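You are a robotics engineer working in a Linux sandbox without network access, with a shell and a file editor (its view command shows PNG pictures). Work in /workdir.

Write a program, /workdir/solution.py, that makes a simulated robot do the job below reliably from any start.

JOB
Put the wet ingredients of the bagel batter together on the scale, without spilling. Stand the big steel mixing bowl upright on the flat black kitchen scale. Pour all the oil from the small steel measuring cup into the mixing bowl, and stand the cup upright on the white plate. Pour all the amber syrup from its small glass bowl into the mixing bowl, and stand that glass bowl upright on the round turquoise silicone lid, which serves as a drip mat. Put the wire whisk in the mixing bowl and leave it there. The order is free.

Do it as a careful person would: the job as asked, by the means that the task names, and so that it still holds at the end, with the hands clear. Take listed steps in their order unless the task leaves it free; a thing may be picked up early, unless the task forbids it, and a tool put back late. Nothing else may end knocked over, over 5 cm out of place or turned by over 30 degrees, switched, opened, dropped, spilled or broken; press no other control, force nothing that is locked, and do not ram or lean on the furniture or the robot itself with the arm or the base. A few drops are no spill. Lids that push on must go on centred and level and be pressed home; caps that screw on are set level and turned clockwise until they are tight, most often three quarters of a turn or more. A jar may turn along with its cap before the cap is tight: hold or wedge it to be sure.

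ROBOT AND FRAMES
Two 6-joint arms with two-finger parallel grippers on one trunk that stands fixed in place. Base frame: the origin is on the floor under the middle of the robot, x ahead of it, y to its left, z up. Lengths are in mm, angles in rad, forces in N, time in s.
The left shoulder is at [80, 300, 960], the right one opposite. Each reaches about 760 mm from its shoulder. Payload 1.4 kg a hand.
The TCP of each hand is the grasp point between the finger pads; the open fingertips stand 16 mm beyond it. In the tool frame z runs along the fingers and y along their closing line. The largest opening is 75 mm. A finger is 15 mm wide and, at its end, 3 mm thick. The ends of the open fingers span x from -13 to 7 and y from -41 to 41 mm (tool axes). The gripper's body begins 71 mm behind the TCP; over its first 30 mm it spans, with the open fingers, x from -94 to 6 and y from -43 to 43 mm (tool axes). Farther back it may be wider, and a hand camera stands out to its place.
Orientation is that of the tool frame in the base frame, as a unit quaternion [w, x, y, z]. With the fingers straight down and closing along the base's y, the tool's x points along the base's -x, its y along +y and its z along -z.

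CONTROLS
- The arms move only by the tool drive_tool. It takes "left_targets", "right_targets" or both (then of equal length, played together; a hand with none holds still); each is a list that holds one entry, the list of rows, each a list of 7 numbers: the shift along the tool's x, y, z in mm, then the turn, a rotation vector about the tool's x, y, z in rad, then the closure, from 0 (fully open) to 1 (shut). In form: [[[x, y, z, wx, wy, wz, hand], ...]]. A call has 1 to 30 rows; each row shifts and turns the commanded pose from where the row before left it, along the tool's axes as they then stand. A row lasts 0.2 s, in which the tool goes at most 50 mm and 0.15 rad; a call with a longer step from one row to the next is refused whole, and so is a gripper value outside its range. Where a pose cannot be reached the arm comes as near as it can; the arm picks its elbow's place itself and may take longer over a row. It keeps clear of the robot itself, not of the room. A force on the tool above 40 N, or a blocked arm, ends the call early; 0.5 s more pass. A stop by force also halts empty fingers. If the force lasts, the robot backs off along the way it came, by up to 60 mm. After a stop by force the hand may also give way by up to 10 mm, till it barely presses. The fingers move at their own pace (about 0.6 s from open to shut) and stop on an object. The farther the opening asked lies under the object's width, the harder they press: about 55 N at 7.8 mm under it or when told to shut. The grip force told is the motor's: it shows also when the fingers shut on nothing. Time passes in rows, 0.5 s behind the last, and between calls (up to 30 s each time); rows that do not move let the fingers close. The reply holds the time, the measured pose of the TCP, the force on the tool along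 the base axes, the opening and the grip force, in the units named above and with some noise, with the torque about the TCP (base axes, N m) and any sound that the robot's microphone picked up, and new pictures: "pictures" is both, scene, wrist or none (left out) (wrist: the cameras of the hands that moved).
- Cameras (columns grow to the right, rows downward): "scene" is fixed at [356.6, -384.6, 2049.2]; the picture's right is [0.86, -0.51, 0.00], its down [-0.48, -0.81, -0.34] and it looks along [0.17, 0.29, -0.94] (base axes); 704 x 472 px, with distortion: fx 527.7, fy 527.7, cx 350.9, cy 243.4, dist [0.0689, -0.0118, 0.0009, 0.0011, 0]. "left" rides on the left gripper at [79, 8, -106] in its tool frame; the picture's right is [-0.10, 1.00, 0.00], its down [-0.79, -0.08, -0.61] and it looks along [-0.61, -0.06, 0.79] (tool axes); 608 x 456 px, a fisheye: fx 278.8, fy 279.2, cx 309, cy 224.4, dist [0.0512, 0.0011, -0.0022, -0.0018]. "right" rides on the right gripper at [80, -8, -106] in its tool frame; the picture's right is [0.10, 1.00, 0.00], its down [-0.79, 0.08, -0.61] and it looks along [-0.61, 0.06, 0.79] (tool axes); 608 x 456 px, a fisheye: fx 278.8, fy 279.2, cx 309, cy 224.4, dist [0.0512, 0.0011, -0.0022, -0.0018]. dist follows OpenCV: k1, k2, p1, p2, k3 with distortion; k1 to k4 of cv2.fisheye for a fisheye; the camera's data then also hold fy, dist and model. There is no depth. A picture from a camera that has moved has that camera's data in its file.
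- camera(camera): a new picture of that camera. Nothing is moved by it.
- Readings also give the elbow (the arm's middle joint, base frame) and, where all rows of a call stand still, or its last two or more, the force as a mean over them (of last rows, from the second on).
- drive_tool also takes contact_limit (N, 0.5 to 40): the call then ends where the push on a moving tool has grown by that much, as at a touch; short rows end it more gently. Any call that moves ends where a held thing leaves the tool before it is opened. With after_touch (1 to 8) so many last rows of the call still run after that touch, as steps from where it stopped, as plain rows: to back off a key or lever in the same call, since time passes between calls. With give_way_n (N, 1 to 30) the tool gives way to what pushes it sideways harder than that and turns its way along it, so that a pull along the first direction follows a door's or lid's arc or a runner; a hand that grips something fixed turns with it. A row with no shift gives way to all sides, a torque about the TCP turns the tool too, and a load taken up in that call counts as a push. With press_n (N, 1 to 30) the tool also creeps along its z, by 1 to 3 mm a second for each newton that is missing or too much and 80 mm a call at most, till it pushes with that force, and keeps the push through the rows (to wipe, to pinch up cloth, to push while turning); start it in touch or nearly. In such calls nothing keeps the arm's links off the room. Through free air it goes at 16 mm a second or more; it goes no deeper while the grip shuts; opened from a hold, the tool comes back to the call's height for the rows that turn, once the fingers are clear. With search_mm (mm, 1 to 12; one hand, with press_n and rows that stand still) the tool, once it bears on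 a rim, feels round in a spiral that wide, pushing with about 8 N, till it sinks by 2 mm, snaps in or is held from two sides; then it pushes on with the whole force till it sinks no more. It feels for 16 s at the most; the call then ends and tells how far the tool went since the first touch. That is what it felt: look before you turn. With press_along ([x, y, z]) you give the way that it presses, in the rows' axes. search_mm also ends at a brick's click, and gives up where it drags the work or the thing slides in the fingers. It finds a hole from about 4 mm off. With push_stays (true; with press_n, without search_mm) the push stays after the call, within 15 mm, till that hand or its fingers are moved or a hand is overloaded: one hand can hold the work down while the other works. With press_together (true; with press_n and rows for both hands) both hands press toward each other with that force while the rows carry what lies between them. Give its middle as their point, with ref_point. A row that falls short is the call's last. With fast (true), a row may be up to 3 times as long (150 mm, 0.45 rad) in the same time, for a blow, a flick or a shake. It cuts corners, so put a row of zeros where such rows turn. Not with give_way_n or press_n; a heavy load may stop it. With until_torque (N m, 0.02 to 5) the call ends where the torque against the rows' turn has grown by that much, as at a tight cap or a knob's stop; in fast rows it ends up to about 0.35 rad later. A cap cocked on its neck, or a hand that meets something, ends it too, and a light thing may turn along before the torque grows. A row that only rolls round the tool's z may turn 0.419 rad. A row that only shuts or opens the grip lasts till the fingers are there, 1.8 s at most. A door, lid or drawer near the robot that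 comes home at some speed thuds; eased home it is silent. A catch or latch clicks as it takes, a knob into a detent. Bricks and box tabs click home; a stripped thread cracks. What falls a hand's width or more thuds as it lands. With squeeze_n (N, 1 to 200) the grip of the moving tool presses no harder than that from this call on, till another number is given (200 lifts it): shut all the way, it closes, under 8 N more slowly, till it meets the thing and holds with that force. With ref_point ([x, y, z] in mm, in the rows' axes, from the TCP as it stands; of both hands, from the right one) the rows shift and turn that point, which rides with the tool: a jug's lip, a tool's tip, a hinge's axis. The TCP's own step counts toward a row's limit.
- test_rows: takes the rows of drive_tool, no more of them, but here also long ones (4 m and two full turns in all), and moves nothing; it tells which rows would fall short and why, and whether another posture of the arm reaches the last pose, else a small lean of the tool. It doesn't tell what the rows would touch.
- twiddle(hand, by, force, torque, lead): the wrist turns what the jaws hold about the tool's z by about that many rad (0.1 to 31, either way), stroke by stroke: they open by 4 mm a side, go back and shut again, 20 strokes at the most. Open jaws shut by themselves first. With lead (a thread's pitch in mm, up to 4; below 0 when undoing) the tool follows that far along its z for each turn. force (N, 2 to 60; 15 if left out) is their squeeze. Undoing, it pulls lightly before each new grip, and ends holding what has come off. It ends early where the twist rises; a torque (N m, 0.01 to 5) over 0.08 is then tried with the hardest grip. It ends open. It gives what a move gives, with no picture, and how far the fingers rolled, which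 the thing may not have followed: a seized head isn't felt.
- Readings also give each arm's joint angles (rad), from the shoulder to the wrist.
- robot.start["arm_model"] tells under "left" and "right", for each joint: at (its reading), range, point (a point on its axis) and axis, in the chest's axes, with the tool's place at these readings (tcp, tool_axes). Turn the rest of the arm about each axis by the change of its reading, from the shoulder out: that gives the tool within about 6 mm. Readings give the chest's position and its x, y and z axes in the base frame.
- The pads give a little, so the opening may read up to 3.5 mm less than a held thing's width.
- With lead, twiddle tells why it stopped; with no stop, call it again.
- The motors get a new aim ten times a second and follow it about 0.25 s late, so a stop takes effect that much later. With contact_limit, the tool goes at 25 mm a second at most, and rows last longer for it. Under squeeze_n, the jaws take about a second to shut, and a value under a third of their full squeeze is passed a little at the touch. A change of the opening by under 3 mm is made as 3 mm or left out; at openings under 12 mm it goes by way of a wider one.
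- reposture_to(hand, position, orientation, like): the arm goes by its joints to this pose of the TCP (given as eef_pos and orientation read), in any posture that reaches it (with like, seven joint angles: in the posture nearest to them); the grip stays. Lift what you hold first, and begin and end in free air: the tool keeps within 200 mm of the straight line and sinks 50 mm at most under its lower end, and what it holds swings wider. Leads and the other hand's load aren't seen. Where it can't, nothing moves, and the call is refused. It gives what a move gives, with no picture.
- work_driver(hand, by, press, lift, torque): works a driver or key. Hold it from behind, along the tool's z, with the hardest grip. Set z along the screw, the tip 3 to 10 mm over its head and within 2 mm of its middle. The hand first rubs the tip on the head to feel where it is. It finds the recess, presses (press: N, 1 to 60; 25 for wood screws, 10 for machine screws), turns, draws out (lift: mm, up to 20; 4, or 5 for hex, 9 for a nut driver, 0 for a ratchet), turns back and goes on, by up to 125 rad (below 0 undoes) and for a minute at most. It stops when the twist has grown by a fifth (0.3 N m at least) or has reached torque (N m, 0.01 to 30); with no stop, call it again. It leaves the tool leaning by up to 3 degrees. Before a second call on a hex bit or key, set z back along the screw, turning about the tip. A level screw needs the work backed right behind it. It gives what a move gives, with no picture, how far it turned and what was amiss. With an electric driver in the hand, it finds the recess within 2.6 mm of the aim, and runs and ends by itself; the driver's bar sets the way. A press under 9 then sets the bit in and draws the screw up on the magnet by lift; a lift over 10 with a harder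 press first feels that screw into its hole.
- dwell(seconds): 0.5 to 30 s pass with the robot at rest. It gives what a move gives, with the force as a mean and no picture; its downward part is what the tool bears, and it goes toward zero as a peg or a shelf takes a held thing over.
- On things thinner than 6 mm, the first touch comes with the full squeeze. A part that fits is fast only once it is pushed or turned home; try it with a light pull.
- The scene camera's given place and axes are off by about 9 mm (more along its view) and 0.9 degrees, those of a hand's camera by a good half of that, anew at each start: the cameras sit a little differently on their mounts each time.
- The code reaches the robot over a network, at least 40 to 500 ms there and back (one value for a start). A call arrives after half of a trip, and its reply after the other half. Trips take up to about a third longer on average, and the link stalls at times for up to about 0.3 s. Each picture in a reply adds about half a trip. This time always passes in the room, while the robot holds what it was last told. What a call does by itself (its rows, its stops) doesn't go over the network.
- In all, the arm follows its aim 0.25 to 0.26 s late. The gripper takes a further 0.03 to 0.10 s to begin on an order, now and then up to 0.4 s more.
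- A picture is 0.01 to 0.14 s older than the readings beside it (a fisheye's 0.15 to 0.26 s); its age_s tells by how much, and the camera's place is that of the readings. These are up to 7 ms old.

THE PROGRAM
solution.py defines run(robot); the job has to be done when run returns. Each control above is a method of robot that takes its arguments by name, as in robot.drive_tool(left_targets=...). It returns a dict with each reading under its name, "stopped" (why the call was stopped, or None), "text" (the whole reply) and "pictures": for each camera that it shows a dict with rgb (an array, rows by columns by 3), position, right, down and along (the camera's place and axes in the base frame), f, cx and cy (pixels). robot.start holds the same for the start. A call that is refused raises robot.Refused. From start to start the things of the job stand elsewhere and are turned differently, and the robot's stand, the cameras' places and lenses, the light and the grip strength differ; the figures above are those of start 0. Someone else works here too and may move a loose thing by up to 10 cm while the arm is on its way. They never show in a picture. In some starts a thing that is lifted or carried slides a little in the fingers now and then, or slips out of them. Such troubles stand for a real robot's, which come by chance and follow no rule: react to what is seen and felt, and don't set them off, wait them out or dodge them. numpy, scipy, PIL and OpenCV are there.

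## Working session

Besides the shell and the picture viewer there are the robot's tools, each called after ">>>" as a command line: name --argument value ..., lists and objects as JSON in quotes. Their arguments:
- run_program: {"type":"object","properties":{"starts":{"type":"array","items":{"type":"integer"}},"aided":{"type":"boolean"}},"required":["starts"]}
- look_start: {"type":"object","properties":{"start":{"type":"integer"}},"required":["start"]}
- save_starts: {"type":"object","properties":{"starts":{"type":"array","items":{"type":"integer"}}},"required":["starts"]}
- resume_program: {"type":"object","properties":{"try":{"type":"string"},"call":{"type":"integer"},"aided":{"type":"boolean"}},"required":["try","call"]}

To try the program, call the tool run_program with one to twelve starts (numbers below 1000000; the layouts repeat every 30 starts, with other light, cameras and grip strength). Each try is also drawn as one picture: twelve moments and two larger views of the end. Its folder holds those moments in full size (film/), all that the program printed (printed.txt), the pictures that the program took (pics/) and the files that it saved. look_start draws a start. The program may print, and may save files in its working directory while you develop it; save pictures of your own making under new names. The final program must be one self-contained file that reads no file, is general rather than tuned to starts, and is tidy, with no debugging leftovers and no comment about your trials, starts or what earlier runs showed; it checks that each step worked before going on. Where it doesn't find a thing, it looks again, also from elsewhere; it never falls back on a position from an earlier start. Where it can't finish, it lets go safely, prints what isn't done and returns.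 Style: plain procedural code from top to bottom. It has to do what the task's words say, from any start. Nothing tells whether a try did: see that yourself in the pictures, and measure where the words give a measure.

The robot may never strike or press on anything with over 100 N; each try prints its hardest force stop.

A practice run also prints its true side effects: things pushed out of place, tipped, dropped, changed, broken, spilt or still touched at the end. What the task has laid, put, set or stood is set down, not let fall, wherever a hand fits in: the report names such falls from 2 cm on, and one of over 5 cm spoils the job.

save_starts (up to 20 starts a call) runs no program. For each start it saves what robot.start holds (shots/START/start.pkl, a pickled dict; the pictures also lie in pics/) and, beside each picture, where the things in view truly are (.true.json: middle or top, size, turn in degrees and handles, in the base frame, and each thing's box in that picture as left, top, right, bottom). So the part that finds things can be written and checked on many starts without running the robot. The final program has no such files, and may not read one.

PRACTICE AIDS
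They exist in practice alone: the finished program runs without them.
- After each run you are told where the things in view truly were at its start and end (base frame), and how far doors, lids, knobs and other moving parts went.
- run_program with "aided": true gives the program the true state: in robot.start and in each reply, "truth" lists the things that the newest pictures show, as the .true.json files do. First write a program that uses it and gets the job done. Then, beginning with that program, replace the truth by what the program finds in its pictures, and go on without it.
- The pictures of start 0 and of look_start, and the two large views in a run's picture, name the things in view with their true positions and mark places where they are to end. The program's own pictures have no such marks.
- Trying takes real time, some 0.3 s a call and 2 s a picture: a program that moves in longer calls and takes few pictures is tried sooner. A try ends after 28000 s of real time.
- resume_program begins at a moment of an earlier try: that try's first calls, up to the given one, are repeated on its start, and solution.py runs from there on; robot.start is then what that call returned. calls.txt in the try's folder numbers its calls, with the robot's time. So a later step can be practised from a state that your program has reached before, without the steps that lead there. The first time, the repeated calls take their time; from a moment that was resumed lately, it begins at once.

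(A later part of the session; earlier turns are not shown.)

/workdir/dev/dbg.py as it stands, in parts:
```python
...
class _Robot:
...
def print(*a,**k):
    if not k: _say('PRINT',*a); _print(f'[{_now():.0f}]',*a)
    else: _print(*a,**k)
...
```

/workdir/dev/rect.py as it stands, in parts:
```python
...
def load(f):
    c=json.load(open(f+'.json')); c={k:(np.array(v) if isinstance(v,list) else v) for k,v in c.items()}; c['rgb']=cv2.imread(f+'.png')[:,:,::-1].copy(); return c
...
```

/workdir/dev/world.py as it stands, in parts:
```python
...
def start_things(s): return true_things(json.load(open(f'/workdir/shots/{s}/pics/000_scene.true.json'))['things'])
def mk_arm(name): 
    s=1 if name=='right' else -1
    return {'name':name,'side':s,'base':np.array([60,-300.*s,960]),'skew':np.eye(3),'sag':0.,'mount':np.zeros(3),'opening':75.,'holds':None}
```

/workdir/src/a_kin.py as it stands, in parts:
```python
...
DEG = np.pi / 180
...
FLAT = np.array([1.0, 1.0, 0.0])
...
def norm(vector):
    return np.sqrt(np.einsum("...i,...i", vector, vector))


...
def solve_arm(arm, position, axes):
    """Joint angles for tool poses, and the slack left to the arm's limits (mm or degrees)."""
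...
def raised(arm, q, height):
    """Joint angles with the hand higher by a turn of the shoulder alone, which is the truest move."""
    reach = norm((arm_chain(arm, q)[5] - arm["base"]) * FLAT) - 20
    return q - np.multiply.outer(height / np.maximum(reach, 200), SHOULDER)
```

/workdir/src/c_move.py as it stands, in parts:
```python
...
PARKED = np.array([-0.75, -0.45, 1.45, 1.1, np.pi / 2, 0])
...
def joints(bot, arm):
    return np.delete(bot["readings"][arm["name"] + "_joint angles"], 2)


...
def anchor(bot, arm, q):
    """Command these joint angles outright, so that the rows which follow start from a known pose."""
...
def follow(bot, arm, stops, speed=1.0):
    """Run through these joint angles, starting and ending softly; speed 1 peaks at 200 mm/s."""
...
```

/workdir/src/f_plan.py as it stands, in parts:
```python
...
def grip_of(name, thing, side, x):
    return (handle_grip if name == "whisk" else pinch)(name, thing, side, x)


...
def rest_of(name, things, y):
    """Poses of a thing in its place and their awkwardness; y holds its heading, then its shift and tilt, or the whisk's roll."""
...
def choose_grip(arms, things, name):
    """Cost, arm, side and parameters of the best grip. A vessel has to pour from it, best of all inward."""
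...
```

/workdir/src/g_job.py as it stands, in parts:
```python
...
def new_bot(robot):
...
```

```bash
cd /workdir && cat dev/mk.sh dev/dbg.py dev/world.py dev/lib.py dev/ed.py dev/show.sh dev/t41.py dev/e6.py dev/ends.py; ls runs; ls runs/023* | head -40
```

```text
#!/bin/bash
# mk.sh final | mk.sh [extra files]
cd /workdir
if [ "$1" = final ]; then cat src/*.py > solution.py; else cat src/*.py dev/world.py dev/dbg.py "$@" > solution.py; fi
python3 -m py_compile solution.py && wc -l solution.py


# ======== debug layer
np.set_printoptions(precision=1,suppress=True,linewidth=200)
LOG=[]; BOT=[None]; TRUTH={}
def _now(): return BOT[0]['readings']['time'] if BOT[0] else 0
_OUT=[None]
def _say(*a):
    if _OUT[0] is None: _OUT[0]=open('dbg.txt','w')
    print(f'[{_now():5.1f}]',*a,file=_OUT[0],flush=True)
def _moved(raw):
    held=[a['holds'] for a in BOT[0]['arms']] if BOT[0] else []
    for n,p in true_things(raw).items():
        o=TRUTH.get('T',{}).get(n)
        if o is not None and n not in held and norm(p[0]-o[0])>4: _say('  ** TRUE MOVE',n,(p[0]-o[0]).round(),'to',p[0].round(),_tiltof(raw,n))
def _tiltof(raw,name):
    for t in raw:
        if NAMES.get(t['name'])==name: return {k:v for k,v in t.items() if k not in('name','box','size','handles','centre','top')}
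class _Robot:
    def __init__(s,r): s.r=r; s.start=r.start; s.Refused=r.Refused; s.n=0
    def __getattr__(s,n):
        def f(**k):
            o=getattr(s.r,n)(**k); s.n+=1
            if o.get('truth') and o.get('pictures'):
                _moved(o['truth']); TRUTH['raw']=o['truth']; TRUTH['T']=dict(TRUTH.get('T',{}),**true_things(o['truth']))
            if o.get('stopped'): _say('STOPPED',n,o['stopped'])
            return o
        return f
def _wrap(name,before=None,after=None):
    f=globals()[name]
    def g(*a,**k):
        b=before(*a,**k) if before else None
        o=f(*a,**k)
        if after: after(o,b,*a,**k)
        return o
    globals()[name]=g
def _err(name,pose):
    T=TRUTH.get('T',{})
    return (pose[0]-T[name][0]).round() if name in T else ''
def _tilt(name):
    for t in TRUTH.get('raw',[]):
        if NAMES.get(t['name'])==name: return {k:v for k,v in t.items() if k not in('name','box','size','handles','centre','top')}
LAST={}
def _pack(v): return dict({k:x for k,x in v.items() if k!='lab'},shown=np.packbits(v['shown']>0))
def _fit(o,b,view,name,guess,spread,pivot=None):
    LAST['score']=o[1]
    if view['model']=='fisheye':
        LOG.append({'kind':'fit','t':_now(),'view':_pack(view),'name':name,'guess':guess,'spread':spread,'pivot':pivot,'pose':o[0],'score':o[1],'truth':TRUTH.get('T')})
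_wrap('fit_pose',after=_fit)
def _sv(o,b,bot):
    LOG.append({'kind':'scene','t':_now(),'view':_pack(o),'things':dict(bot['things']),'arms':[dict(a) for a in bot['arms']],'readings':{k:v for k,v in bot['readings'].items() if k not in('pictures',)},'truth':TRUTH.get('T')})
_wrap('scene_view',after=_sv)
_wrap('find_by_surface',after=lambda o,b,*a:LAST.update(match=o[1]))
_wrap('find_by_rim',after=lambda o,b,*a:_say('    rim',round(o[1],2)))
_wrap('find_whisk',after=lambda o,b,*a:LAST.update(match=o[1]))
def _find(o,b,bot,view,cues,name):
    old=bot['things'].get(name)
    _say('  find',view['model'][:4],name,f"match {LAST['match']:.2f}",'NONE' if o is None else f"edge {LAST.get('score',0):.2f} at {o[0].round()} err {_err(name,o)} moved {'' if old is None else (o[0]-old[0]).round()}")
_wrap('find',after=_find)
def _sight(o,b,bot,arm,name,*a):
    _say('  sight',name,f"{LAST['score']:.2f} shift",(bot['things'][name][0]-b).round(),'skew',turn_of(arm['skew'])/DEG,f"sag {arm['sag']:.1f}",'err',_err(name,bot['things'][name]))
_wrap('sight',before=lambda bot,arm,name,*a:bot['things'][name][0],after=_sight)
def _fh(o,b,view,guess,*a):
    T=TRUTH.get('T',{}).get('whisk'); g=lambda p:p[0]+p[1]@WHISK_GRIP
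    _say('  handle',f"{o[1]:.2f} shift",((g(o[0])-g(guess))@guess[1])[:2].round(),'err',((g(o[0])-g(T))@T[1])[:2].round() if T else '')
    LOG.append({'kind':'handle','t':_now(),'view':_pack(view),'name':'whisk','guess':guess,'pose':o[0],'score':o[1],'truth':TRUTH.get('T')})
_wrap('fit_handle',after=_fh)
_wrap('find_bar',after=lambda o,b,v,hub,edge,sh:len(sh)>1 and _say('    leaning',round(o[1],2)))
def _mh(o,b,bot,arm):
    if arm['holds']=='whisk': return
    p=thing_pose(arm['hold'],hand_pose(bot,arm)); p0=thing_pose(b,hand_pose(bot,arm))
    _say('  hold',arm['holds'],f"{LAST['score']:.2f} width {grip_width(bot,arm)} change",(arm['hold'][0]-b[0]).round(),(turn_of(arm['hold'][1]@b[1].T)/DEG).round(),'err before',_err(arm['holds'],p0),'after',_err(arm['holds'],p),f"tilt {tilt_of(p0[1])/DEG:.0f}->{tilt_of(p[1])/DEG:.0f}",_tilt(arm['holds']))
_wrap('measure_hold',before=lambda bot,arm:arm['hold'],after=_mh)
_wrap('choose_grip',after=lambda o,b,arms,things,name:_say('GRIP',name,round(o[0],1),*([o[1]['name'],o[2],(o[3][:4]/DEG).round()] if o[1] else [])))
_wrap('new_bot',after=lambda o,b,r:BOT.__setitem__(0,o))
_wrap('calibrate_mount',after=lambda o,b,bot,arm:_say('mount',arm['name'],arm['mount']))
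def _settle(o,b,bot,arm,goal,*a):
    p,w=hand_pose(bot,arm),tool_pose(arm,goal)
    _say('  settle',bot['robot'].n-b,'calls, off',(p[0]-w[0]),f"{norm(turn_of(p[1].T@w[1]))/DEG:.1f} deg")
_wrap('settle',before=lambda bot,*a:bot['robot'].n,after=_settle)
_wrap('lower',before=lambda bot,*a:bot['robot'].n,after=lambda o,b,bot,arm,h,*a:_say('  lower',bot['robot'].n-b,f"calls, left {hand_pose(bot,arm)[0][2]-h:.1f} lag {hand_pose(bot,arm)[0][2]-tool_pose(arm,arm['aim'])[0][2]:.1f}"))
def _anchor(bot,arm,q):
    if q is not PARKED: _say('  ANCHOR aim',(arm['aim']/DEG).round(),'read',(q/DEG).round(),bot['readings']['text'][:900])
_wrap('anchor',before=_anchor)
_wrap('check_place',before=lambda bot,name:_say('  CHECK',name))
_wrap('let_go',before=lambda bot,arm:_say('  width',grip_width(bot,arm)))
for _n in ('take','pour','put','let_go','park','look_from_hands'):
    _wrap(_n,before=(lambda n:lambda bot,*a:_say(n.upper(),*[x if isinstance(x,str) else x['name'] for x in a],'call',bot['robot'].n))(_n))
_print=print
def print(*a,**k):
    if not k: _say('PRINT',*a); _print(f'[{_now():.0f}]',*a)
    else: _print(*a,**k)
_run=run
def run(robot):
    try: _run(_Robot(robot))
    finally: pickle.dump(LOG,open('log.pkl','wb'))
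import json,pickle
NAMES={'steel mixing bowl':'bowl','measuring cup':'cup','glass syrup bowl':'glass','silicone cup lid':'lid','side plate':'plate','kitchen scale pan':'scale','whisk':'whisk'}
def true_things(T):
    out={}
    for t in T:
        n=NAMES.get(t['name'])
        if not n: continue
        if n=='scale': out[n]=(np.array([t['top'][0]-18,t['top'][1],910.]),np.eye(3)); continue
        c=np.array(t['centre'],float); yaw=t['yaw']*DEG; A=about(2,yaw if n in('cup','whisk') else 0.)
        if n=='whisk': c[2]=929.3; A=A@about(1,-WHISK_SLOPE)
        else: c[2]-=HEIGHT[n]/2
        if n=='cup': c-=43.5*level(yaw)
        out[n]=(c,A)
    return out
def start_things(s): return true_things(json.load(open(f'/workdir/shots/{s}/pics/000_scene.true.json'))['things'])
def mk_arm(name): 
    s=1 if name=='right' else -1
    return {'name':name,'side':s,'base':np.array([60,-300.*s,960]),'skew':np.eye(3),'sag':0.,'mount':np.zeros(3),'opening':75.,'holds':None}
import glob,sys,os,time
for f in sorted(glob.glob('/workdir/src/*.py')): exec(compile(open(f).read(),f,'exec'))
exec(open('/workdir/dev/world.py').read())
np.set_printoptions(precision=1,suppress=True,linewidth=170)
def logs(run,s="*"): return pickle.load(open(glob.glob(f"/workdir/runs/{run:03d}_start{s}/log.pkl")[0],"rb"))
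def unpack(v):
    w=view_of(v); return dict(v,lab=w['lab'],shown=np.unpackbits(v['shown'])[:w['shown'].size].reshape(w['shown'].shape).astype(np.float32))
def start(s): return pickle.load(open(f'/workdir/shots/{s}/start.pkl','rb'))
def canvas(view,k=1): return cv2.resize(np.ascontiguousarray(view['rgb'][...,::-1]),None,fx=k,fy=k,interpolation=cv2.INTER_CUBIC)
def dots(im,view,P,col,k=1):
    for u,v in pixels(view,P).reshape(-1,2):
        if abs(u)<3000 and abs(v)<3000: cv2.circle(im,(int(round((u+.5)*k-.5)),int(round((v+.5)*k-.5))),0 if k==1 else 1,col,-1)
def ring(at,r,z,n=90): return at+UP*z+r*level(np.linspace(0,2*np.pi,n,endpoint=False))
def montage(ims,n,out='/workdir/dev/m0.png'):
    ims=list(ims)
    while len(ims)%n: ims.append(np.zeros_like(ims[0]))
    cv2.imwrite(out,np.vstack([np.hstack(ims[i:i+n]) for i in range(0,len(ims),n)]))
def label(im,t): im=np.ascontiguousarray(im); cv2.putText(im,t,(4,14),0,0.5,(0,0,255),1); return im
def sub(path, old, new):
    path='/workdir/src/'+path if '/' not in path else path
    s=open(path).read()
    assert s.count(old)==1, (path, old[:60], s.count(old))
    open(path,'w').write(s.replace(old,new))
def cut(path, start, end, new):
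    path='/workdir/src/'+path if '/' not in path else path
    s=open(path).read(); i=s.index(start); j=s.index(end,i) if end else len(s)
    open(path,'w').write(s[:i]+new+s[j:])
#!/bin/bash
# show.sh RUN START [from] [to]
grep -a "^\[" /workdir/runs/$(printf %03d $1)_start$2/dbg.txt | cut -c1-185 | awk -v a=${3:-0} -v b=${4:-9999} '/^\[/{t=substr($0,2,index($0,"]")-2)+0} t>=a&&t<=b' | awk '/CHECK/{c=1;next} /find/{if(c||/NONE/)print; c=0; next} / rim /{next} {print}' | grep -v "PARK\|mount" | sed "s/'foot_top_z'//; s/err before/eb/"
exec(open('/workdir/dev/lib.py').read())
import inspect
src=open('/workdir/src/f_plan.py').read(); src=src[src.index('def plan_pour'):]
src=src.replace("    over_bowl =","    global INFO; INFO=([round(float(norm((plans[t][2:]-bowl)*FLAT))) for t in sorted(plans)],[round(float(plans[t][4]-bowl[2])) for t in sorted(plans)],room_around(arm, stops, things, front).round(),np.array([solve_arm(arm,*tool_pose(arm,q))[1] for q in stops]).round())\n    over_bowl =")
exec(src)
rng=np.random.default_rng(1); name=sys.argv[1]
for s in map(int,sys.argv[2:]):
    T=start_things(s); arms=[mk_arm('left'),mk_arm('right')]
    T['bowl']=rest_of('bowl',T,np.zeros(5))[0]
    if name=='cup': T['glass']=rest_of('glass',T,np.zeros(5))[0]; T['bowl']=rest_of('bowl',T,np.zeros(5))[0]
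    c,arm,side,x=choose_grip(arms,T,name); hold=grip_of(name,T[name],side,x)[1]
    print(s,T['bowl'][0],arm['name'],side,round(c),(x[:4]/DEG).round())
    for k in range(5):
        h=(hold[0]+rng.normal(0,3,3),turn(rng.normal(0,4*DEG,3))@hold[1]); TT=without(T,name); TT['bowl']=(T['bowl'][0]+rng.normal(0,12,3)*FLAT,np.eye(3))
        a=dict(arm,holds=name,hold=h,skew=turn(rng.normal(0,2*DEG,3)),sag=rng.uniform(-3,9)); t=time.time()
        o=plan_pour(TT,a); print('   ','ok  ' if o is not None else 'FAIL',*INFO,f'{time.time()-t:.1f}s')

def run(robot):
    robot=_Robot(robot); bot=new_bot(robot)
    for arm in bot['arms']: get_ready(bot,arm)
    GRIP_WIDTHS['bowl']=(-1,70)
    for flare,depth in ((26,20),(26,16),(26,20),(26,16),(24,18)):
        WALL['bowl']=(123.0,flare*DEG,depth)
        try:
            survey(bot)
            arms=bot['arms']; bot['arms']=arms
            arm=take(bot,'bowl')
            robot.dwell(seconds=1); set_opening(bot,arm,0,1); scene_view(bot)
            p=thing_pose(arm['hold'],hand_pose(bot,arm))
            print('RES',flare,depth,arm['name'],'side',np.sign(arm['hold'][0][1]),'w',grip_width(bot,arm),'bel-true',_err('bowl',p),f'bel tilt {tilt_of(p[1])/DEG:.0f}',_tilt('bowl'))
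        except Setback as e: print('RES',flare,depth,e)
        try: clear_hands(bot)
        except Setback as e: print(e)
exec(open('/workdir/dev/lib.py').read())
run=int(sys.argv[1])
for d in sorted(glob.glob(f'/workdir/runs/{run:03d}_start*'),key=lambda d:int(d.split('start')[1])):
    L=pickle.load(open(d+'/log.pkl','rb')); T=[e for e in L if e['kind']=='scene'][-1]['truth']
    if not T: continue
    print(d.split('start')[1],' '.join(f"{n} {(T[n][0]-T[TARGET[n]][0]-SEAT.get(TARGET[n],0)).round()}" for n in TARGET if n in T))
003_start2
004_start19
005_start19
006_start19
007_start19
008_start19
009_start19
010_start19
011_start19
012_start19
013_start19
013_start5
014_start0
014_start1
014_start10
014_start11
014_start12
014_start13
014_start4
014_start5
014_start6
014_start7
014_start8
014_start9
015_start1
015_start10
015_start4
015_start7
016_start1
016_start10
016_start11
016_start24
016_start26
016_start9
017_start9
018_start9
019_start9
020_start11
021_start10
021_start11
021_start4
021_start7
021_start9
022_start0
022_start10
022_start11
022_start4
022_start7
022_start9
023_start1
023_start10
023_start11
023_start23
023_start24
023_start26
023_start5
023_start9
runs/023_start1:
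calls.txt
dbg.txt
film
film.png
log.pkl
pics
printed.txt
solution.py

runs/023_start10:
calls.txt
dbg.txt
film
film.png
log.pkl
pics
printed.txt
solution.py

runs/023_start11:
calls.txt
dbg.txt
film
film.png
log.pkl
pics
printed.txt
solution.py

runs/023_start23:
calls.txt
dbg.txt
film
film.png
log.pkl
pics
printed.txt
solution.py
```

```bash
cd /workdir && dev/show.sh 23 23 0 230 | cut -c1-200; grep -a -A6 "ANCHOR" runs/023_start23/dbg.txt | head -60 | cut -c1-420
```

```text
[ 17.7] TAKE bowl call 11
[ 17.7] GRIP bowl 4.9 right -1 [-16.  32.  -0.   0.]
[ 37.6]   find radi bowl match 0.81 edge 0.69 at [ 539. -235.  910.] err [23.  9.  0.] moved [-0. -0.  0.]
[ 39.0]   sight bowl 0.48 shift [-19.  -1.   0.] skew [-2.5 -0.6 -0.4] sag 11.0 err [4. 8. 0.]
[ 47.7]   settle 1 calls, off [-0.9 -0.8 -0.6] 0.3 deg
[ 47.7]   find radi bowl match 0.85 edge 0.69 at [ 520. -236.  910.] err [4. 8. 0.] moved [-0.  0.  0.]
[ 50.1]   settle 1 calls, off [0.4 0.4 1.1] 0.5 deg
[ 56.6]   lower 5 calls, left -0.2 lag 7.5
[ 61.5] PUT right call 26
[ 61.5]   hold bowl 0.63 width 7.1 change [ 2. -9.  4.] [0. 0. 0.] eb [ 3. 16. -8.] after [ 4.  6. -8.] tilt 4->4 {'yaw': 95.0, 'tilt': 1, : [977.0, 1109.0]}
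[ 69.4]   settle 1 calls, off [-2.1  1.   1.4] 0.6 deg
[ 69.4]   hold bowl 0.67 width 7.1 change [ 3.  3. -6.] [ 0. -0.  0.] eb [ 6. 17. 11.] after [-0. 14. 11.] tilt 3->3 {'yaw': 154.0, 'tilt': 1, : [950.0, 1080.0]}
[ 72.5]   settle 2 calls, off [-1.9 -0.4 -0.6] 0.6 deg
[ 78.1]   lower 3 calls, left 34.2 lag 24.9
[ 78.1] LET_GO right call 36
[ 78.1]   width 7.1
[ 88.9]   ** TRUE MOVE bowl [ 33.  15. -25.] to [654.  45. 928.] {'yaw': 155.0, 'tilt': 0, : [928.0, 1053.0]}
[ 88.9] TAKE glass call 41
[ 88.9] GRIP glass 45.3 right 1 [61. 30. 35. 12.]
[105.0]   find radi glass match 0.92 edge 0.74 at [ 804. -106.  910.] err [2. 6. 0.] moved [-0.  0.  0.]
[106.4]   sight glass 0.63 shift [-8. -3.  0.] skew [ 4.3 -2.3  0.1] sag 22.6 err [-6.  2.  0.]
[106.4] STOPPED drive_tool stopped in row 17 (right hand): the force on the tool passed its limit at 40 N (the readings are from after the stop); the commanded pose is now the measured 
[112.8]   ANCHOR aim [10. 66. 23. 19. 91. 46.] read [ 9. 65. 26. 21. 91. 46.] time: 112.8
[113.7] PRINT Setback: the right arm did not get through
[122.1] TAKE glass call 51
[122.1] GRIP glass 37.8 right 1 [66. 30. 32.  9.]
[137.6]   find radi glass match 0.92 edge 0.74 at [ 796. -110.  910.] err [-6.  2.  0.] moved [0. 0. 0.]
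[139.1]   sight glass 0.64 shift [ 0. -0.  0.] skew [ 4.2 -2.7  0.1] sag 23.0 err [-6.  2.  0.]
[139.1] STOPPED drive_tool stopped in row 19 (right hand): the force on the tool passed its limit at 40 N (the readings are from after the stop); the commanded pose is now the measured 
[145.8]   ANCHOR aim [10. 66. 23. 19. 90. 47.] read [ 9. 65. 28. 20. 90. 47.] time: 145.8
[146.7] PRINT Setback: the right arm did not get through
[155.3]   ** TRUE MOVE glass [8. 5. 0.] to [ 810. -107.  910.] {'yaw': -23.0, 'tilt': 0, : [910.0, 960.0]}
[155.3] TAKE glass call 61
[155.3] GRIP glass 47.5 right 1 [66. 30. 38. 10.]
[171.1]   find radi glass match 0.92 edge 0.74 at [ 804. -104.  910.] err [-6.  3.  0.] moved [0. 0. 0.]
[172.4]   sight glass 0.62 shift [-0. -0.  0.] skew [ 4.7 -2.3  0.6] sag 21.0 err [-7.  2.  0.]
[172.4] STOPPED drive_tool stopped in row 13 (right hand): the force on the tool passed its limit at 40 N (the readings are from after the stop); the commanded pose is now the measured 
[178.3]   ANCHOR aim [ 9. 68. 23. 14. 87. 48.] read [ 3. 66. 28. 23. 78. 70.] time: 178.3
[179.2] PRINT Setback: the right arm did not get through
[187.4] TAKE glass call 71
[187.4] GRIP glass 46.3 right 1 [62. 30. 36. 14.]
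[203.2]   find radi glass match 0.92 edge 0.74 at [ 803. -105.  910.] err [-7.  2.  0.] moved [0. 0. 0.]
[204.7]   sight glass 0.62 shift [1. 0. 0.] skew [ 4.8 -2.7 -0. ] sag 21.1 err [-6.  3.  0.]
[204.7] STOPPED drive_tool stopped in row 18 (right hand): the force on the tool passed its limit at 40 N (the readings are from after the stop); the commanded pose is now the measured 
[211.4]   ANCHOR aim [ 9. 68. 22. 15. 85. 49.] read [ 8. 68. 27. 14. 85. 50.] time: 211.4
[211.4] STOPPED reposture_to stopped (right hand): the force on the tool passed its limit at 40 N (the readings are from after the stop); the commanded pose is now the measured one
[212.3] PRINT Setback: the right arm did not get through
[220.7]   ** TRUE MOVE glass [11.  7.  0.] to [ 821. -100.  910.] {'yaw': -26.0, 'tilt': 0, : [910.0, 960.0]}
[220.7] TAKE glass call 81
[220.7] GRIP glass 83.3 right 1 [58. 31. 47. 19.]
[112.8]   ANCHOR aim [10. 66. 23. 19. 91. 46.] read [ 9. 65. 26. 21. 91. 46.] time: 112.8
left_eef_pos: [252.9, 479.9, 1220.8]
left_orientation: [0.463, -0.317, 0.807, 0.183]
left_wrist_force: [0.5, -0.5, -0.4]
left_ft_torque: [0.0, -0.01, 0.02]
left_grip_width: 75.1
left_gripper_force: 0.0
--
[145.8]   ANCHOR aim [10. 66. 23. 19. 90. 47.] read [ 9. 65. 28. 20. 90. 47.] time: 145.8
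left_eef_pos: [252.7, 480.1, 1220.8]
left_orientation: [0.463, -0.317, 0.807, 0.183]
left_wrist_force: [0.1, 0.3, -0.1]
left_ft_torque: [-0.01, 0.02, 0.02]
left_grip_width: 75.1
left_gripper_force: 0.0
--
[178.3]   ANCHOR aim [ 9. 68. 23. 14. 87. 48.] read [ 3. 66. 28. 23. 78. 70.] time: 178.3
left_eef_pos: [252.4, 480.6, 1221.0]
left_orientation: [0.463, -0.318, 0.807, 0.183]
left_wrist_force: [0.9, -0.9, -0.1]
left_ft_torque: [-0.02, 0.0, 0.02]
left_grip_width: 75.1
left_gripper_force: 0.0
--
[211.4]   ANCHOR aim [ 9. 68. 22. 15. 85. 49.] read [ 8. 68. 27. 14. 85. 50.] time: 211.4
left_eef_pos: [252.5, 480.5, 1220.9]
left_orientation: [0.463, -0.318, 0.807, 0.183]
left_wrist_force: [0.4, -0.3, 0.5]
left_ft_torque: [0.02, -0.05, 0.02]
left_grip_width: 75.1
left_gripper_force: 0.1
--
[243.4]   ANCHOR aim [ 8. 70. 23.  9. 82. 53.] read [ 4. 69. 29. 15. 77. 66.] time: 243.4
left_eef_pos: [252.4, 480.6, 1220.9]
left_orientation: [0.463, -0.318, 0.807, 0.183]
left_wrist_force: [-0.3, -1.0, 0.6]
left_ft_torque: [-0.01, -0.02, 0.02]
left_grip_width: 75.1
left_gripper_force: 0.0
```

```bash
cd /workdir && sed -n 40,62p runs/023_start23/calls.txt | cut -c1-250; cat runs/023_start23/printed.txt | head -40
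```

```text
40 88.9 s reposture_to
41 89.1 s camera
42 99.3 s drive_tool
43 105.0 s drive_tool
44 105.2 s camera
45 106.4 s drive_tool
46 112.8 s drive_tool
47 113.7 s reposture_to
48 116.2 s drive_tool
49 121.2 s drive_tool
50 122.1 s reposture_to
51 122.2 s camera
52 132.0 s drive_tool
53 137.6 s drive_tool
54 137.8 s camera
55 139.1 s drive_tool
56 145.8 s drive_tool
57 146.7 s reposture_to
58 149.1 s drive_tool
59 154.4 s drive_tool
60 155.3 s reposture_to
61 155.4 s camera
62 165.2 s drive_tool
[114] Setback: the right arm did not get through
[147] Setback: the right arm did not get through
[179] Setback: the right arm did not get through
[212] Setback: the right arm did not get through
[244] Setback: the right arm did not get through
[454] Not done: pour the syrup and stand its bowl on the lid
```

```bash
cd /workdir && cat > dev/e7.py <<'EOF'

def run(robot):
    robot=_Robot(robot); bot=new_bot(robot)
    arm=bot['arms'][1]
    follow(bot, arm, [arm["aim"] + [0, -0.25, 0.25, 0, 0, 0], np.r_[arm["aim"][0], PARKED[1:]], PARKED])
    anchor(bot,arm,PARKED)
    def rep(tag): 
        r=bot['readings']; print(tag,'aim',(arm['aim']/DEG).round(),'read',(joints(bot,arm)/DEG).round(1),'F',r['right_wrist_force'],r['right_ft_torque'])
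    A=np.array([5,20,70,40,85,70])*DEG
    follow(bot,arm,A); rep('A')
    for elbow,speed in ((35,1),(29,1),(26,1),(23,1),(23,.5),(23,.25),(20,.25)):
        B=np.array([10,66-14-(elbow-23)/2,elbow,19+6-(elbow-23)/2,91,46])*DEG
        try: follow(bot,arm,B,speed); rep(f'B {elbow} {speed}')
        except Setback as e: rep(f'STOP {elbow} {speed}')
        try:
            follow(bot,arm,raised(arm,arm['aim'],-25),.3); rep('  down')
            follow(bot,arm,raised(arm,arm['aim'],50),.3); rep('  up')
        except Setback as e: rep(f'  STOP')
        try: follow(bot,arm,A,speed)
        except Setback as e: rep(f'  STOP back')
EOF
dev/mk.sh dev/e7.py
```

```text
1448 solution.py
```

>>> run_program --starts '[23]' --aided true

```text
start 23: the program ran to its end; ended at 92 s after 34 calls; force stops 3, the hardest at 40 N; side effects: none; picture: runs/024_start23/film.png
truly, at the start (base frame, mm): steel mixing bowl middle [516.0, -244.0, 972.0], turned 92.0 degrees; kitchen scale pan top [628.0, 40.0, 928.0], turned -90.0 degrees; measuring cup middle [732.0, 260.0, 936.0], turned 0.0 degrees; side plate middle [516.0, 347.0, 920.0], turned 6.0 degrees; glass syrup bowl middle [802.0, -112.0, 935.0], turned -23.0 degrees; silicone cup lid middle [727.0, -368.0, 920.0], turned -88.0 degrees; whisk middle [440.0, 50.0, 937.0], turned 90.0 degrees; baking unit top drawer middle [609.0, 350.0, 723.0], slid to 0.0 (shut 0.0, open 380.0); bowl cupboard drawer middle [609.0, -275.0, 734.0], slid to 0.0 (shut 0.0, open 380.0); kitchen scale tare button middle [524.0, -15.0, 929.0], slid to -0.0 (shut 0.0, open 2.0); kitchen scale middle [610.0, 40.0, 919.0], turned -90.0 degrees
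truly, at the end (base frame, mm): steel mixing bowl middle [516.0, -244.0, 972.0], turned 92.0 degrees; kitchen scale pan top [628.0, 40.0, 928.0], turned -90.0 degrees; measuring cup middle [732.0, 260.0, 936.0], turned 0.0 degrees; side plate middle [516.0, 347.0, 920.0], turned 6.0 degrees; glass syrup bowl middle [802.0, -112.0, 935.0], turned -23.0 degrees; silicone cup lid middle [727.0, -368.0, 920.0], turned -88.0 degrees; whisk middle [440.0, 50.0, 937.0], turned 90.0 degrees; kitchen scale tare button middle [524.0, -15.0, 929.0], slid to -0.0 (shut 0.0, open 2.0); kitchen scale middle [610.0, 40.0, 919.0], turned -90.0 degrees; egg middle [870.0, -292.0, 936.0], turned 167.0 degrees; lid middle [910.0, -115.0, 1004.0], turned -90.0 degrees; baking unit top drawer middle [609.0, 350.0, 723.0], slid to 0.0 (shut 0.0, open 380.0); egg bowl middle [885.0, -290.0, 935.0], turned -90.0 degrees; bowl cupboard drawer middle [609.0, -275.0, 734.0], slid to 0.0 (shut 0.0, open 380.0); seed mix jar middle [910.0, -115.0, 959.0], turned -90.0 degrees; egg middle [917.0, -292.0, 936.0], turned 167.0 degrees
truly, parts that move: baking unit top drawer slides from 0 (shut) to 380 (open) mm: 0 at the start, 0 to 0 on the way, 0 at the end; bowl cupboard drawer slides from 0 (shut) to 380 (open) mm: 0 at the start, 0 to 0 on the way, 0 at the end; kitchen scale tare button slides from 0 (shut) to 2 (open) mm: -0 at the start, -0 to -0 on the way, -0 at the end
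9] A aim [ 5. 20. 70. 40. 85. 70.] read [ 4.7 19.  70.7 40.3 85.3 69.7] F [-2.4, -1.0, -0.6] [-0.09, 0.06, 0.0]
[12] B 35 1 aim [10. 46. 35. 19. 91. 46.] read [ 9.7 45.  36.2 18.7 90.8 46.4] F [-11.1, -1.8, -4.5] [0.01, 0.08, 0.01]
[14]   down aim [10. 48. 35. 19. 91. 46.] read [ 9.8 47.1 35.3 18.9 91.  46.2] F [-6.1, -1.9, -2.7] [0.02, -0.04, 0.06]
[16]   up aim [10. 44. 35. 19. 91. 46.] read [ 9.9 45.  35.2 19.4 91.  46.1] F [1.5, 0.7, -2.2] [-0.03, -0.05, 0.05]
[22] B 29 1 aim [10. 49. 29. 22. 91. 46.] read [ 9.8 49.  28.5 22.4 90.9 46.3] F [-12.3, -2.3, -4.9] [0.08, -0.12, 0.02]
[24]   down aim [10. 51. 29. 22. 91. 46.] read [ 9.8 50.9 28.4 22.5 90.8 46.2] F [1.6, 0.9, 2.2] [0.01, 0.06, -0.05]
[26]   up aim [10. 47. 29. 22. 91. 46.] read [ 9.8 49.1 27.2 23.3 91.  46.2] F [11.0, 2.1, 4.5] [0.02, 0.13, 0.03]
[32] B 26 1 aim [10. 50. 26. 24. 91. 46.] read [ 9.6 50.7 23.9 23.9 90.5 46.3] F [-9.7, -2.8, -4.6] [0.06, -0.14, 0.04]
[33]   down aim [10. 53. 26. 24. 91. 46.] read [ 9.9 52.2 26.9 23.  90.9 46.3] F [-6.2, -1.5, -3.3] [0.04, 0.01, 0.02]
[36]   up aim [10. 48. 26. 24. 91. 46.] read [ 9.9 49.2 25.5 24.  90.9 46.1] F [-2.1, -0.9, -2.6] [0.03, -0.06, 0.02]
[41] B 23 1 aim [10. 52. 23. 25. 91. 46.] read [ 9.8 51.7 21.3 25.4 91.  46.3] F [-9.1, -1.4, -2.5] [0.09, -0.13, 0.01]
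[43]   down aim [10. 54. 23. 25. 91. 46.] read [ 9.9 53.6 26.1 24.6 91.  46.2] F [-15.2, -3.8, -10.0] [0.02, -0.03, 0.0]
[45]   STOP aim [10. 55. 27. 25. 91. 46.] read [ 9.8 54.  26.6 25.  91.1 46.2] F [-10.6, -2.1, -3.9] [0.05, -0.11, 0.03]
[53] STOP 23 0.5 aim [10. 52. 26. 24. 91. 46.] read [ 9.8 53.2 26.4 24.4 91.  46.4] F [8.3, 1.6, 2.1] [-0.05, 0.03, 0.06]
[55]   down aim [10. 55. 26. 24. 91. 46.] read [ 9.7 54.1 26.5 24.2 90.9 46.4] F [1.8, -0.8, 0.2] [0.0, 0.01, 0.03]
[57]   up aim [10. 50. 26. 24. 91. 46.] read [ 9.6 51.3 26.3 24.7 90.9 46.4] F [2.0, -0.5, -0.2] [-0.02, 0.01, 0.01]
[68] B 23 0.25 aim [10. 52. 23. 25. 91. 46.] read [ 9.8 51.7 25.  25.3 91.  46.4] F [-29.9, -5.5, -17.4] [0.07, -0.1, 0.02]
[69]   STOP aim [10. 54. 26. 27. 91. 47.] read [ 9.6 52.9 27.2 25.6 90.9 46.5] F [-8.7, -1.3, -3.8] [0.0, -0.11, 0.07]
[81] B 20 0.25 aim [10. 54. 20. 26. 91. 46.] read [ 9.8 52.7 24.9 26.2 91.  46.5] F [-29.8, -5.4, -16.5] [0.05, -0.06, 0.05]
[84]   down aim [10. 56. 20. 26. 91. 46.] read [ 9.8 53.5 28.1 25.2 91.  46.5] F [-8.6, -1.9, -3.0] [0.0, -0.06, -0.02]
[87]   STOP aim [10. 54. 26. 29. 91. 47.] read [ 9.8 53.8 25.7 28.7 91.1 46.5] F [2.2, 0.6, 1.2] [0.02, 0.06, 0.02]
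```

```bash
cd /workdir && cat > dev/t45.py <<'EOF'
exec(open('/workdir/dev/lib.py').read())
for d in sorted(glob.glob('/workdir/runs/02[123]_start*')+glob.glob('/workdir/runs/016_start*')):
    try: L=pickle.load(open(d+'/log.pkl','rb'))
    except Exception: continue
    E=[(min(e['readings']['left_joint angles'][3],e['readings']['right_joint angles'][3])/DEG,min(a['aim'][2] for a in e['arms'])/DEG,e['t']) for e in L if e['kind']=='scene']
    E.sort(); n=open(d+'/dbg.txt').read().count('passed its limit') if os.path.exists(d+'/dbg.txt') else -1
    print(d[-12:],n,[(round(a),round(b),round(t)) for a,b,t in E[:4]])
EOF
python3 dev/t45.py
cat > dev/t46.py <<'EOF'
exec(open('/workdir/dev/lib.py').read())
for s in map(int,sys.argv[1:]):
    try: T=start_things(s)
    except Exception: continue
    arms=[mk_arm('left'),mk_arm('right')]
    for a in arms: a['sag']=8.
    T['bowl']=rest_of('bowl',T,np.zeros(5))[0]
    c,arm,side,x=choose_grip(arms,T,'glass')
    if arm is None: print(s,'NONE'); continue
    q=solve_arm(arm,*grip_of('glass',T['glass'],side,x)[0])[0]
    print(s,'dist',round(norm((T['glass'][0]-arm['base'])*FLAT)),'bowl gap',round(norm((T['glass'][0]-T['bowl'][0])*FLAT)-171),arm['name'],side,'cost',round(c),(x[:4]/DEG).round(),'q',(q/DEG).round(),flush=True)
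EOF
python3 dev/t46.py $(seq 0 14) > dev/o1.txt & python3 dev/t46.py $(seq 15 29) > dev/o2.txt; wait; cat dev/o1.txt dev/o2.txt
```

```text
s/016_start1 0 [(20, 22, 377), (25, 26, 63), (26, 25, 459), (26, 25, 426)]
/016_start10 0 [(22, 24, 436), (23, 23, 279), (23, 20, 258), (23, 20, 260)]
/016_start11 0 [(21, 23, 123), (34, 34, 321), (34, 34, 289), (35, 35, 147)]
/016_start24 0 [(18, 21, 192), (25, 26, 166), (25, 26, 168), (26, 25, 80)]
/016_start26 0 [(21, 23, 302), (23, 23, 129), (24, 23, 336), (35, 36, 118)]
s/016_start9 0 [(25, 24, 155), (35, 36, 223), (35, 35, 449), (36, 35, 414)]
s/023_start1 0 [(19, 22, 410), (23, 23, 477), (24, 23, 444), (27, 25, 116)]
/023_start10 0 [(24, 21, 570), (24, 21, 605), (25, 26, 297), (34, 33, 536)]
/023_start11 0 [(23, 25, 107), (34, 35, 130), (35, 35, 361), (35, 35, 329)]
/023_start23 6 [(36, 33, 347), (36, 36, 138), (36, 33, 315), (36, 36, 203)]
/023_start24 0 [(23, 25, 113), (35, 36, 103), (35, 36, 144), (36, 36, 403)]
/023_start26 0 [(24, 18, 512), (24, 24, 121), (25, 18, 546), (37, 35, 222)]
s/023_start5 0 [(22, 23, 139), (23, 23, 119), (35, 35, 148), (35, 36, 280)]
s/023_start9 0 [(24, 22, 199), (24, 20, 140), (29, 30, 225), (30, 30, 238)]
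0 dist 722 bowl gap 55 right 1 cost 17 [65. 34. 19.  4.] q [ 4. 67. 25. 29. 97. 35.]
1 dist 737 bowl gap 51 right 1 cost 37 [64. 29. 23. 17.] q [-3. 70. 23. 22. 81. 29.]
2 dist 715 bowl gap 53 right 1 cost 17 [71. 33. 17.  2.] q [-3. 68. 23. 29. 90. 28.]
4 dist 753 bowl gap 48 right 1 cost 34 [66. 31. 29.  9.] q [12. 70. 24. 20. 97. 43.]
5 dist 767 bowl gap 56 right 1 cost 50 [65. 29. 38. 12.] q [10. 73. 24. 14. 91. 49.]
6 dist 693 bowl gap 16 right 1 cost 9 [84. 35. 10. -3.] q [ 19.  59.  37.  29. 103.  29.]
7 dist 745 bowl gap 70 right 1 cost 29 [58. 31. 25. 11.] q [ 3. 69. 24. 23. 96. 39.]
8 dist 701 bowl gap 25 right 1 cost 10 [74. 35. 14. -0.] q [ 14.  59.  37.  28. 104.  34.]
9 dist 769 bowl gap 55 right 1 cost 54 [65. 30. 38. 14.] q [11. 74. 22. 15. 90. 49.]
10 dist 748 bowl gap 76 right 1 cost 37 [59. 28. 28. 14.] q [-4. 71. 24. 18. 86. 37.]
11 dist 747 bowl gap 64 right 1 cost 33 [64. 30. 26. 11.] q [ 6. 70. 24. 21. 93. 38.]
12 dist 659 bowl gap 26 right 1 cost 8 [75. 36.  2. -4.] q [  6.  50.  50.  26. 105.  22.]
13 dist 684 bowl gap 19 right 1 cost 8 [86. 35.  5. -5.] q [ 15.  59.  37.  30. 103.  23.]
14 dist 664 bowl gap 48 right 1 cost 7 [71. 35.  2. -5.] q [  4.  52.  48.  27. 108.  24.]
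15 dist 689 bowl gap 21 right 1 cost 8 [81. 35.  7. -2.] q [ 14.  59.  36.  29. 103.  26.]
16 dist 674 bowl gap 23 right 1 cost 8 [89. 35.  1. -6.] q [ 18.  56.  40.  30. 105.  21.]
17 dist 717 bowl gap 30 right 1 cost 15 [67. 35. 18.  7.] q [ 14.  63.  30.  29. 101.  37.]
18 dist 685 bowl gap 27 right 1 cost 8 [79. 35.  6. -4.] q [ 10.  58.  37.  30. 103.  24.]
19 dist 652 bowl gap 22 right 1 cost 7 [83. 35.  2. -5.] q [  7.  47.  57.  21. 100.  18.]
20 dist 712 bowl gap 15 right 1 cost 13 [73. 35. 17.  4.] q [ 23.  61.  34.  28. 106.  39.]
21 dist 706 bowl gap 26 right 1 cost 12 [73. 35. 16.  1.] q [ 14.  60.  35.  27. 102.  35.]
22 dist 704 bowl gap 26 right 1 cost 11 [72. 35. 15.  1.] q [ 14.  60.  37.  27. 103.  35.]
23 dist 765 bowl gap 60 right 1 cost 44 [64. 29. 35. 12.] q [10. 72. 25. 15. 94. 48.]
24 dist 747 bowl gap 45 right 1 cost 40 [73. 29. 30. 11.] q [ 5. 72. 23. 19. 83. 38.]
25 dist 669 bowl gap 29 right 1 cost 8 [73. 35.  2. -7.] q [  8.  54.  45.  28. 110.  25.]
26 dist 727 bowl gap 47 right 1 cost 26 [72. 29. 17.  7.] q [-2. 69. 24. 24. 86. 26.]
27 dist 659 bowl gap 26 right 1 cost 8 [88. 35.  2. -5.] q [ 4. 51. 51. 23. 95. 14.]
28 dist 709 bowl gap 27 right 1 cost 12 [71. 35. 16.  2.] q [ 14.  61.  35.  27. 103.  36.]
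29 dist 729 bowl gap 35 right 1 cost 19 [66. 35. 21.  7.] q [ 13.  68.  23.  30. 100.  39.]
```

```bash
cd /workdir && cat > dev/e7.py <<'EOF'

def run(robot):
    robot=_Robot(robot); bot=new_bot(robot)
    arm=bot['arms'][1]
    follow(bot, arm, [arm["aim"] + [0, -0.25, 0.25, 0, 0, 0], np.r_[arm["aim"][0], PARKED[1:]], PARKED])
    anchor(bot,arm,PARKED)
    rng=np.random.default_rng(0)
    for elbow in (33,30,28,26,24):
        stops=0; F=[]; E=[]
        for k in range(5):
            B=np.array([10,66-14-(elbow-23)/2,elbow,19+6-(elbow-23)/2,91,46])*DEG
            A=B+np.array([rng.normal(0,5),-10,14,0,rng.normal(0,8),rng.normal(0,15)])*DEG
            for goal,speed in ((A,1),(B,(1,.5,.3,1,.4)[k]),(raised(arm,B,-25),.3),(raised(arm,B,-10)+[0,-.02,.03,0,0,0],.4),(raised(arm,B,-10),.4),(raised(arm,B,60),.4)):
                try: follow(bot,arm,goal,speed)
                except Setback as e: stops+=1
                F.append(norm(np.array(bot['readings']['right_wrist_force']))); E.append((joints(bot,arm)[2]-arm['aim'][2])/DEG)
        print(elbow,'stops',stops,'F max',round(max(F)),'mean',round(np.mean(F)),'elbow err',round(min(E),1),round(max(E),1))
EOF
dev/mk.sh dev/e7.py
```

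```text
1445 solution.py
```

>>> run_program --starts '[23,9,5]' --aided true

```text
start 23: the program ran to its end; ended at 296 s after 162 calls; force stops 10, the hardest at 40 N; side effects: none; picture: runs/025_start23/film.png
truly, at the start (base frame, mm): steel mixing bowl middle [516.0, -244.0, 972.0], turned 92.0 degrees; kitchen scale pan top [628.0, 40.0, 928.0], turned -90.0 degrees; measuring cup middle [732.0, 260.0, 936.0], turned 0.0 degrees; side plate middle [516.0, 347.0, 920.0], turned 6.0 degrees; glass syrup bowl middle [802.0, -112.0, 935.0], turned -23.0 degrees; silicone cup lid middle [727.0, -368.0, 920.0], turned -88.0 degrees; whisk middle [440.0, 50.0, 937.0], turned 90.0 degrees; baking unit top drawer middle [609.0, 350.0, 723.0], slid to 0.0 (shut 0.0, open 380.0); bowl cupboard drawer middle [609.0, -275.0, 734.0], slid to 0.0 (shut 0.0, open 380.0); kitchen scale tare button middle [524.0, -15.0, 929.0], slid to -0.0 (shut 0.0, open 2.0); kitchen scale middle [610.0, 40.0, 919.0], turned -90.0 degrees
truly, at the end (base frame, mm): steel mixing bowl middle [516.0, -244.0, 972.0], turned 92.0 degrees; kitchen scale pan top [628.0, 40.0, 928.0], turned -90.0 degrees; measuring cup middle [732.0, 260.0, 936.0], turned 0.0 degrees; side plate middle [516.0, 347.0, 920.0], turned 6.0 degrees; glass syrup bowl middle [802.0, -112.0, 935.0], turned -23.0 degrees; silicone cup lid middle [727.0, -368.0, 920.0], turned -88.0 degrees; whisk middle [440.0, 50.0, 937.0], turned 90.0 degrees; lid middle [910.0, -115.0, 1004.0], turned -90.0 degrees; seed mix jar middle [910.0, -115.0, 959.0], turned -90.0 degrees; lid middle [910.0, 0.0, 1029.0], turned -90.0 degrees; egg middle [870.0, -292.0, 936.0], turned 167.0 degrees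; egg bowl middle [885.0, -290.0, 935.0], turned -90.0 degrees; coconut oil jar middle [910.0, 0.0, 971.0], turned -90.0 degrees; egg middle [917.0, -292.0, 936.0], turned 167.0 degrees; kitchen scale middle [610.0, 40.0, 919.0], turned -90.0 degrees; kitchen scale tare button middle [524.0, -15.0, 929.0], slid to -0.0 (shut 0.0, open 2.0)
truly, parts that move: baking unit top drawer slides from 0 (shut) to 380 (open) mm: 0 at the start, 0 to 0 on the way, 0 at the end; bowl cupboard drawer slides from 0 (shut) to 380 (open) mm: 0 at the start, 0 to 0 on the way, 0 at the end; kitchen scale tare button slides from 0 (shut) to 2 (open) mm: -0 at the start, -0 to -0 on the way, -0 at the end
[63] 33 stops 0 F max 15 mean 8 elbow err -2.1 1.6
[117] 30 stops 0 F max 15 mean 8 elbow err -2.7 1.5
[173] 28 stops 0 F max 14 mean 9 elbow err -3.5 1.6
[230] 26 stops 3 F max 28 mean 11 elbow err -3.1 3.7
[296] 24 stops 7 F max 39 mean 11 elbow err -2.3 3.4

start 9: the program ran to its end; ended at 328 s after 152 calls; force stops 0; side effects: none; picture: runs/025_start9/film.png
truly, at the start (base frame, mm): steel mixing bowl middle [510.0, -220.0, 972.0], turned -90.0 degrees; kitchen scale pan top [628.0, 40.0, 928.0], turned -90.0 degrees; measuring cup middle [732.0, 260.0, 936.0], turned 0.0 degrees; side plate middle [497.0, 361.0, 920.0], turned -176.0 degrees; glass syrup bowl middle [799.0, -87.0, 935.0], turned 68.0 degrees; silicone cup lid middle [723.0, -293.0, 920.0], turned -178.0 degrees; whisk middle [440.0, 50.0, 937.0], turned 90.0 degrees; baking unit top drawer middle [609.0, 350.0, 723.0], slid to 0.0 (shut 0.0, open 380.0); bowl cupboard drawer middle [609.0, -275.0, 734.0], slid to 0.0 (shut 0.0, open 380.0); kitchen scale tare button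 middle [524.0, -15.0, 929.0], slid to -0.0 (shut 0.0, open 2.0); kitchen scale middle [610.0, 40.0, 919.0], turned -90.0 degrees
truly, at the end (base frame, mm): steel mixing bowl middle [510.0, -220.0, 972.0], turned -90.0 degrees; kitchen scale pan top [628.0, 40.0, 928.0], turned -90.0 degrees; measuring cup middle [732.0, 260.0, 936.0], turned 0.0 degrees; side plate middle [497.0, 361.0, 920.0], turned -176.0 degrees; glass syrup bowl middle [799.0, -87.0, 935.0], turned 68.0 degrees; silicone cup lid middle [723.0, -293.0, 920.0], turned -178.0 degrees; whisk middle [440.0, 50.0, 937.0], turned 90.0 degrees; lid middle [910.0, -115.0, 1004.0], turned -90.0 degrees; lid middle [910.0, 0.0, 1029.0], turned -90.0 degrees; seed mix jar middle [910.0, -115.0, 959.0], turned -90.0 degrees; baking unit top drawer middle [609.0, 350.0, 723.0], slid to 0.0 (shut 0.0, open 380.0); egg middle [870.0, -292.0, 936.0], turned 167.0 degrees; coconut oil jar middle [910.0, 0.0, 971.0], turned -90.0 degrees; egg bowl middle [885.0, -290.0, 935.0], turned -90.0 degrees; kitchen scale middle [610.0, 40.0, 919.0], turned -90.0 degrees; kitchen scale tare button middle [524.0, -15.0, 929.0], slid to -0.0 (shut 0.0, open 2.0)
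truly, parts that move: baking unit top drawer slides from 0 (shut) to 380 (open) mm: 0 at the start, 0 to 0 on the way, 0 at the end; bowl cupboard drawer slides from 0 (shut) to 380 (open) mm: 0 at the start, 0 to 0 on the way, 0 at the end; kitchen scale tare button slides from 0 (shut) to 2 (open) mm: -0 at the start, -0 to -0 on the way, -0 at the end
[72] 33 stops 0 F max 16 mean 7 elbow err -0.8 1.6
[134] 30 stops 0 F max 15 mean 7 elbow err -4.0 3.1
[197] 28 stops 0 F max 16 mean 7 elbow err -5.7 4.0
[262] 26 stops 0 F max 12 mean 5 elbow err -9.1 1.6
[328] 24 stops 0 F max 9 mean 3 elbow err -10.7 -1.1

start 5: the program ran to its end; ended at 279 s after 152 calls; force stops 0; side effects: none; picture: runs/025_start5/film.png
truly, at the start (base frame, mm): steel mixing bowl middle [486.0, -289.0, 972.0], turned 10.0 degrees; kitchen scale pan top [628.0, 40.0, 928.0], turned -90.0 degrees; measuring cup middle [732.0, 260.0, 936.0], turned 0.0 degrees; side plate middle [485.0, 362.0, 920.0], turned 150.0 degrees; glass syrup bowl middle [802.0, -104.0, 935.0], turned -173.0 degrees; silicone cup lid middle [722.0, -278.0, 920.0], turned 98.0 degrees; whisk middle [425.0, 27.0, 937.0], turned -79.0 degrees; kitchen scale tare button middle [524.0, -15.0, 929.0], slid to -0.0 (shut 0.0, open 2.0); kitchen scale middle [610.0, 40.0, 919.0], turned -90.0 degrees; baking unit top drawer middle [609.0, 350.0, 723.0], slid to 0.0 (shut 0.0, open 380.0)
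truly, at the end (base frame, mm): steel mixing bowl middle [486.0, -289.0, 972.0], turned 10.0 degrees; kitchen scale pan top [628.0, 40.0, 928.0], turned -90.0 degrees; measuring cup middle [732.0, 260.0, 936.0], turned 0.0 degrees; side plate middle [485.0, 362.0, 920.0], turned 150.0 degrees; glass syrup bowl middle [802.0, -104.0, 935.0], turned -173.0 degrees; silicone cup lid middle [722.0, -278.0, 920.0], turned 98.0 degrees; whisk middle [425.0, 27.0, 937.0], turned -79.0 degrees; lid middle [910.0, -115.0, 1004.0], turned -90.0 degrees; lid middle [910.0, 0.0, 1029.0], turned -90.0 degrees; seed mix jar middle [910.0, -115.0, 959.0], turned -90.0 degrees; egg middle [870.0, -292.0, 936.0], turned 167.0 degrees; coconut oil jar middle [910.0, 0.0, 971.0], turned -90.0 degrees; egg bowl middle [885.0, -290.0, 935.0], turned -90.0 degrees; kitchen scale middle [610.0, 40.0, 919.0], turned -90.0 degrees; kitchen scale tare button middle [524.0, -15.0, 929.0], slid to -0.0 (shut 0.0, open 2.0); egg middle [917.0, -292.0, 936.0], turned 167.0 degrees
truly, parts that move: kitchen scale tare button slides from 0 (shut) to 2 (open) mm: -0 at the start, -0 to -0 on the way, -0 at the end; baking unit top drawer slides from 0 (shut) to 380 (open) mm: 0 at the start, 0 to 0 on the way, 0 at the end
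[61] 33 stops 0 F max 16 mean 7 elbow err -1.7 1.0
[114] 30 stops 0 F max 14 mean 7 elbow err -1.5 1.4
[167] 28 stops 0 F max 15 mean 6 elbow err -4.0 1.3
[223] 26 stops 0 F max 12 mean 5 elbow err -8.3 -0.2
[279] 24 stops 0 F max 9 mean 3 elbow err -10.4 -2.0
```

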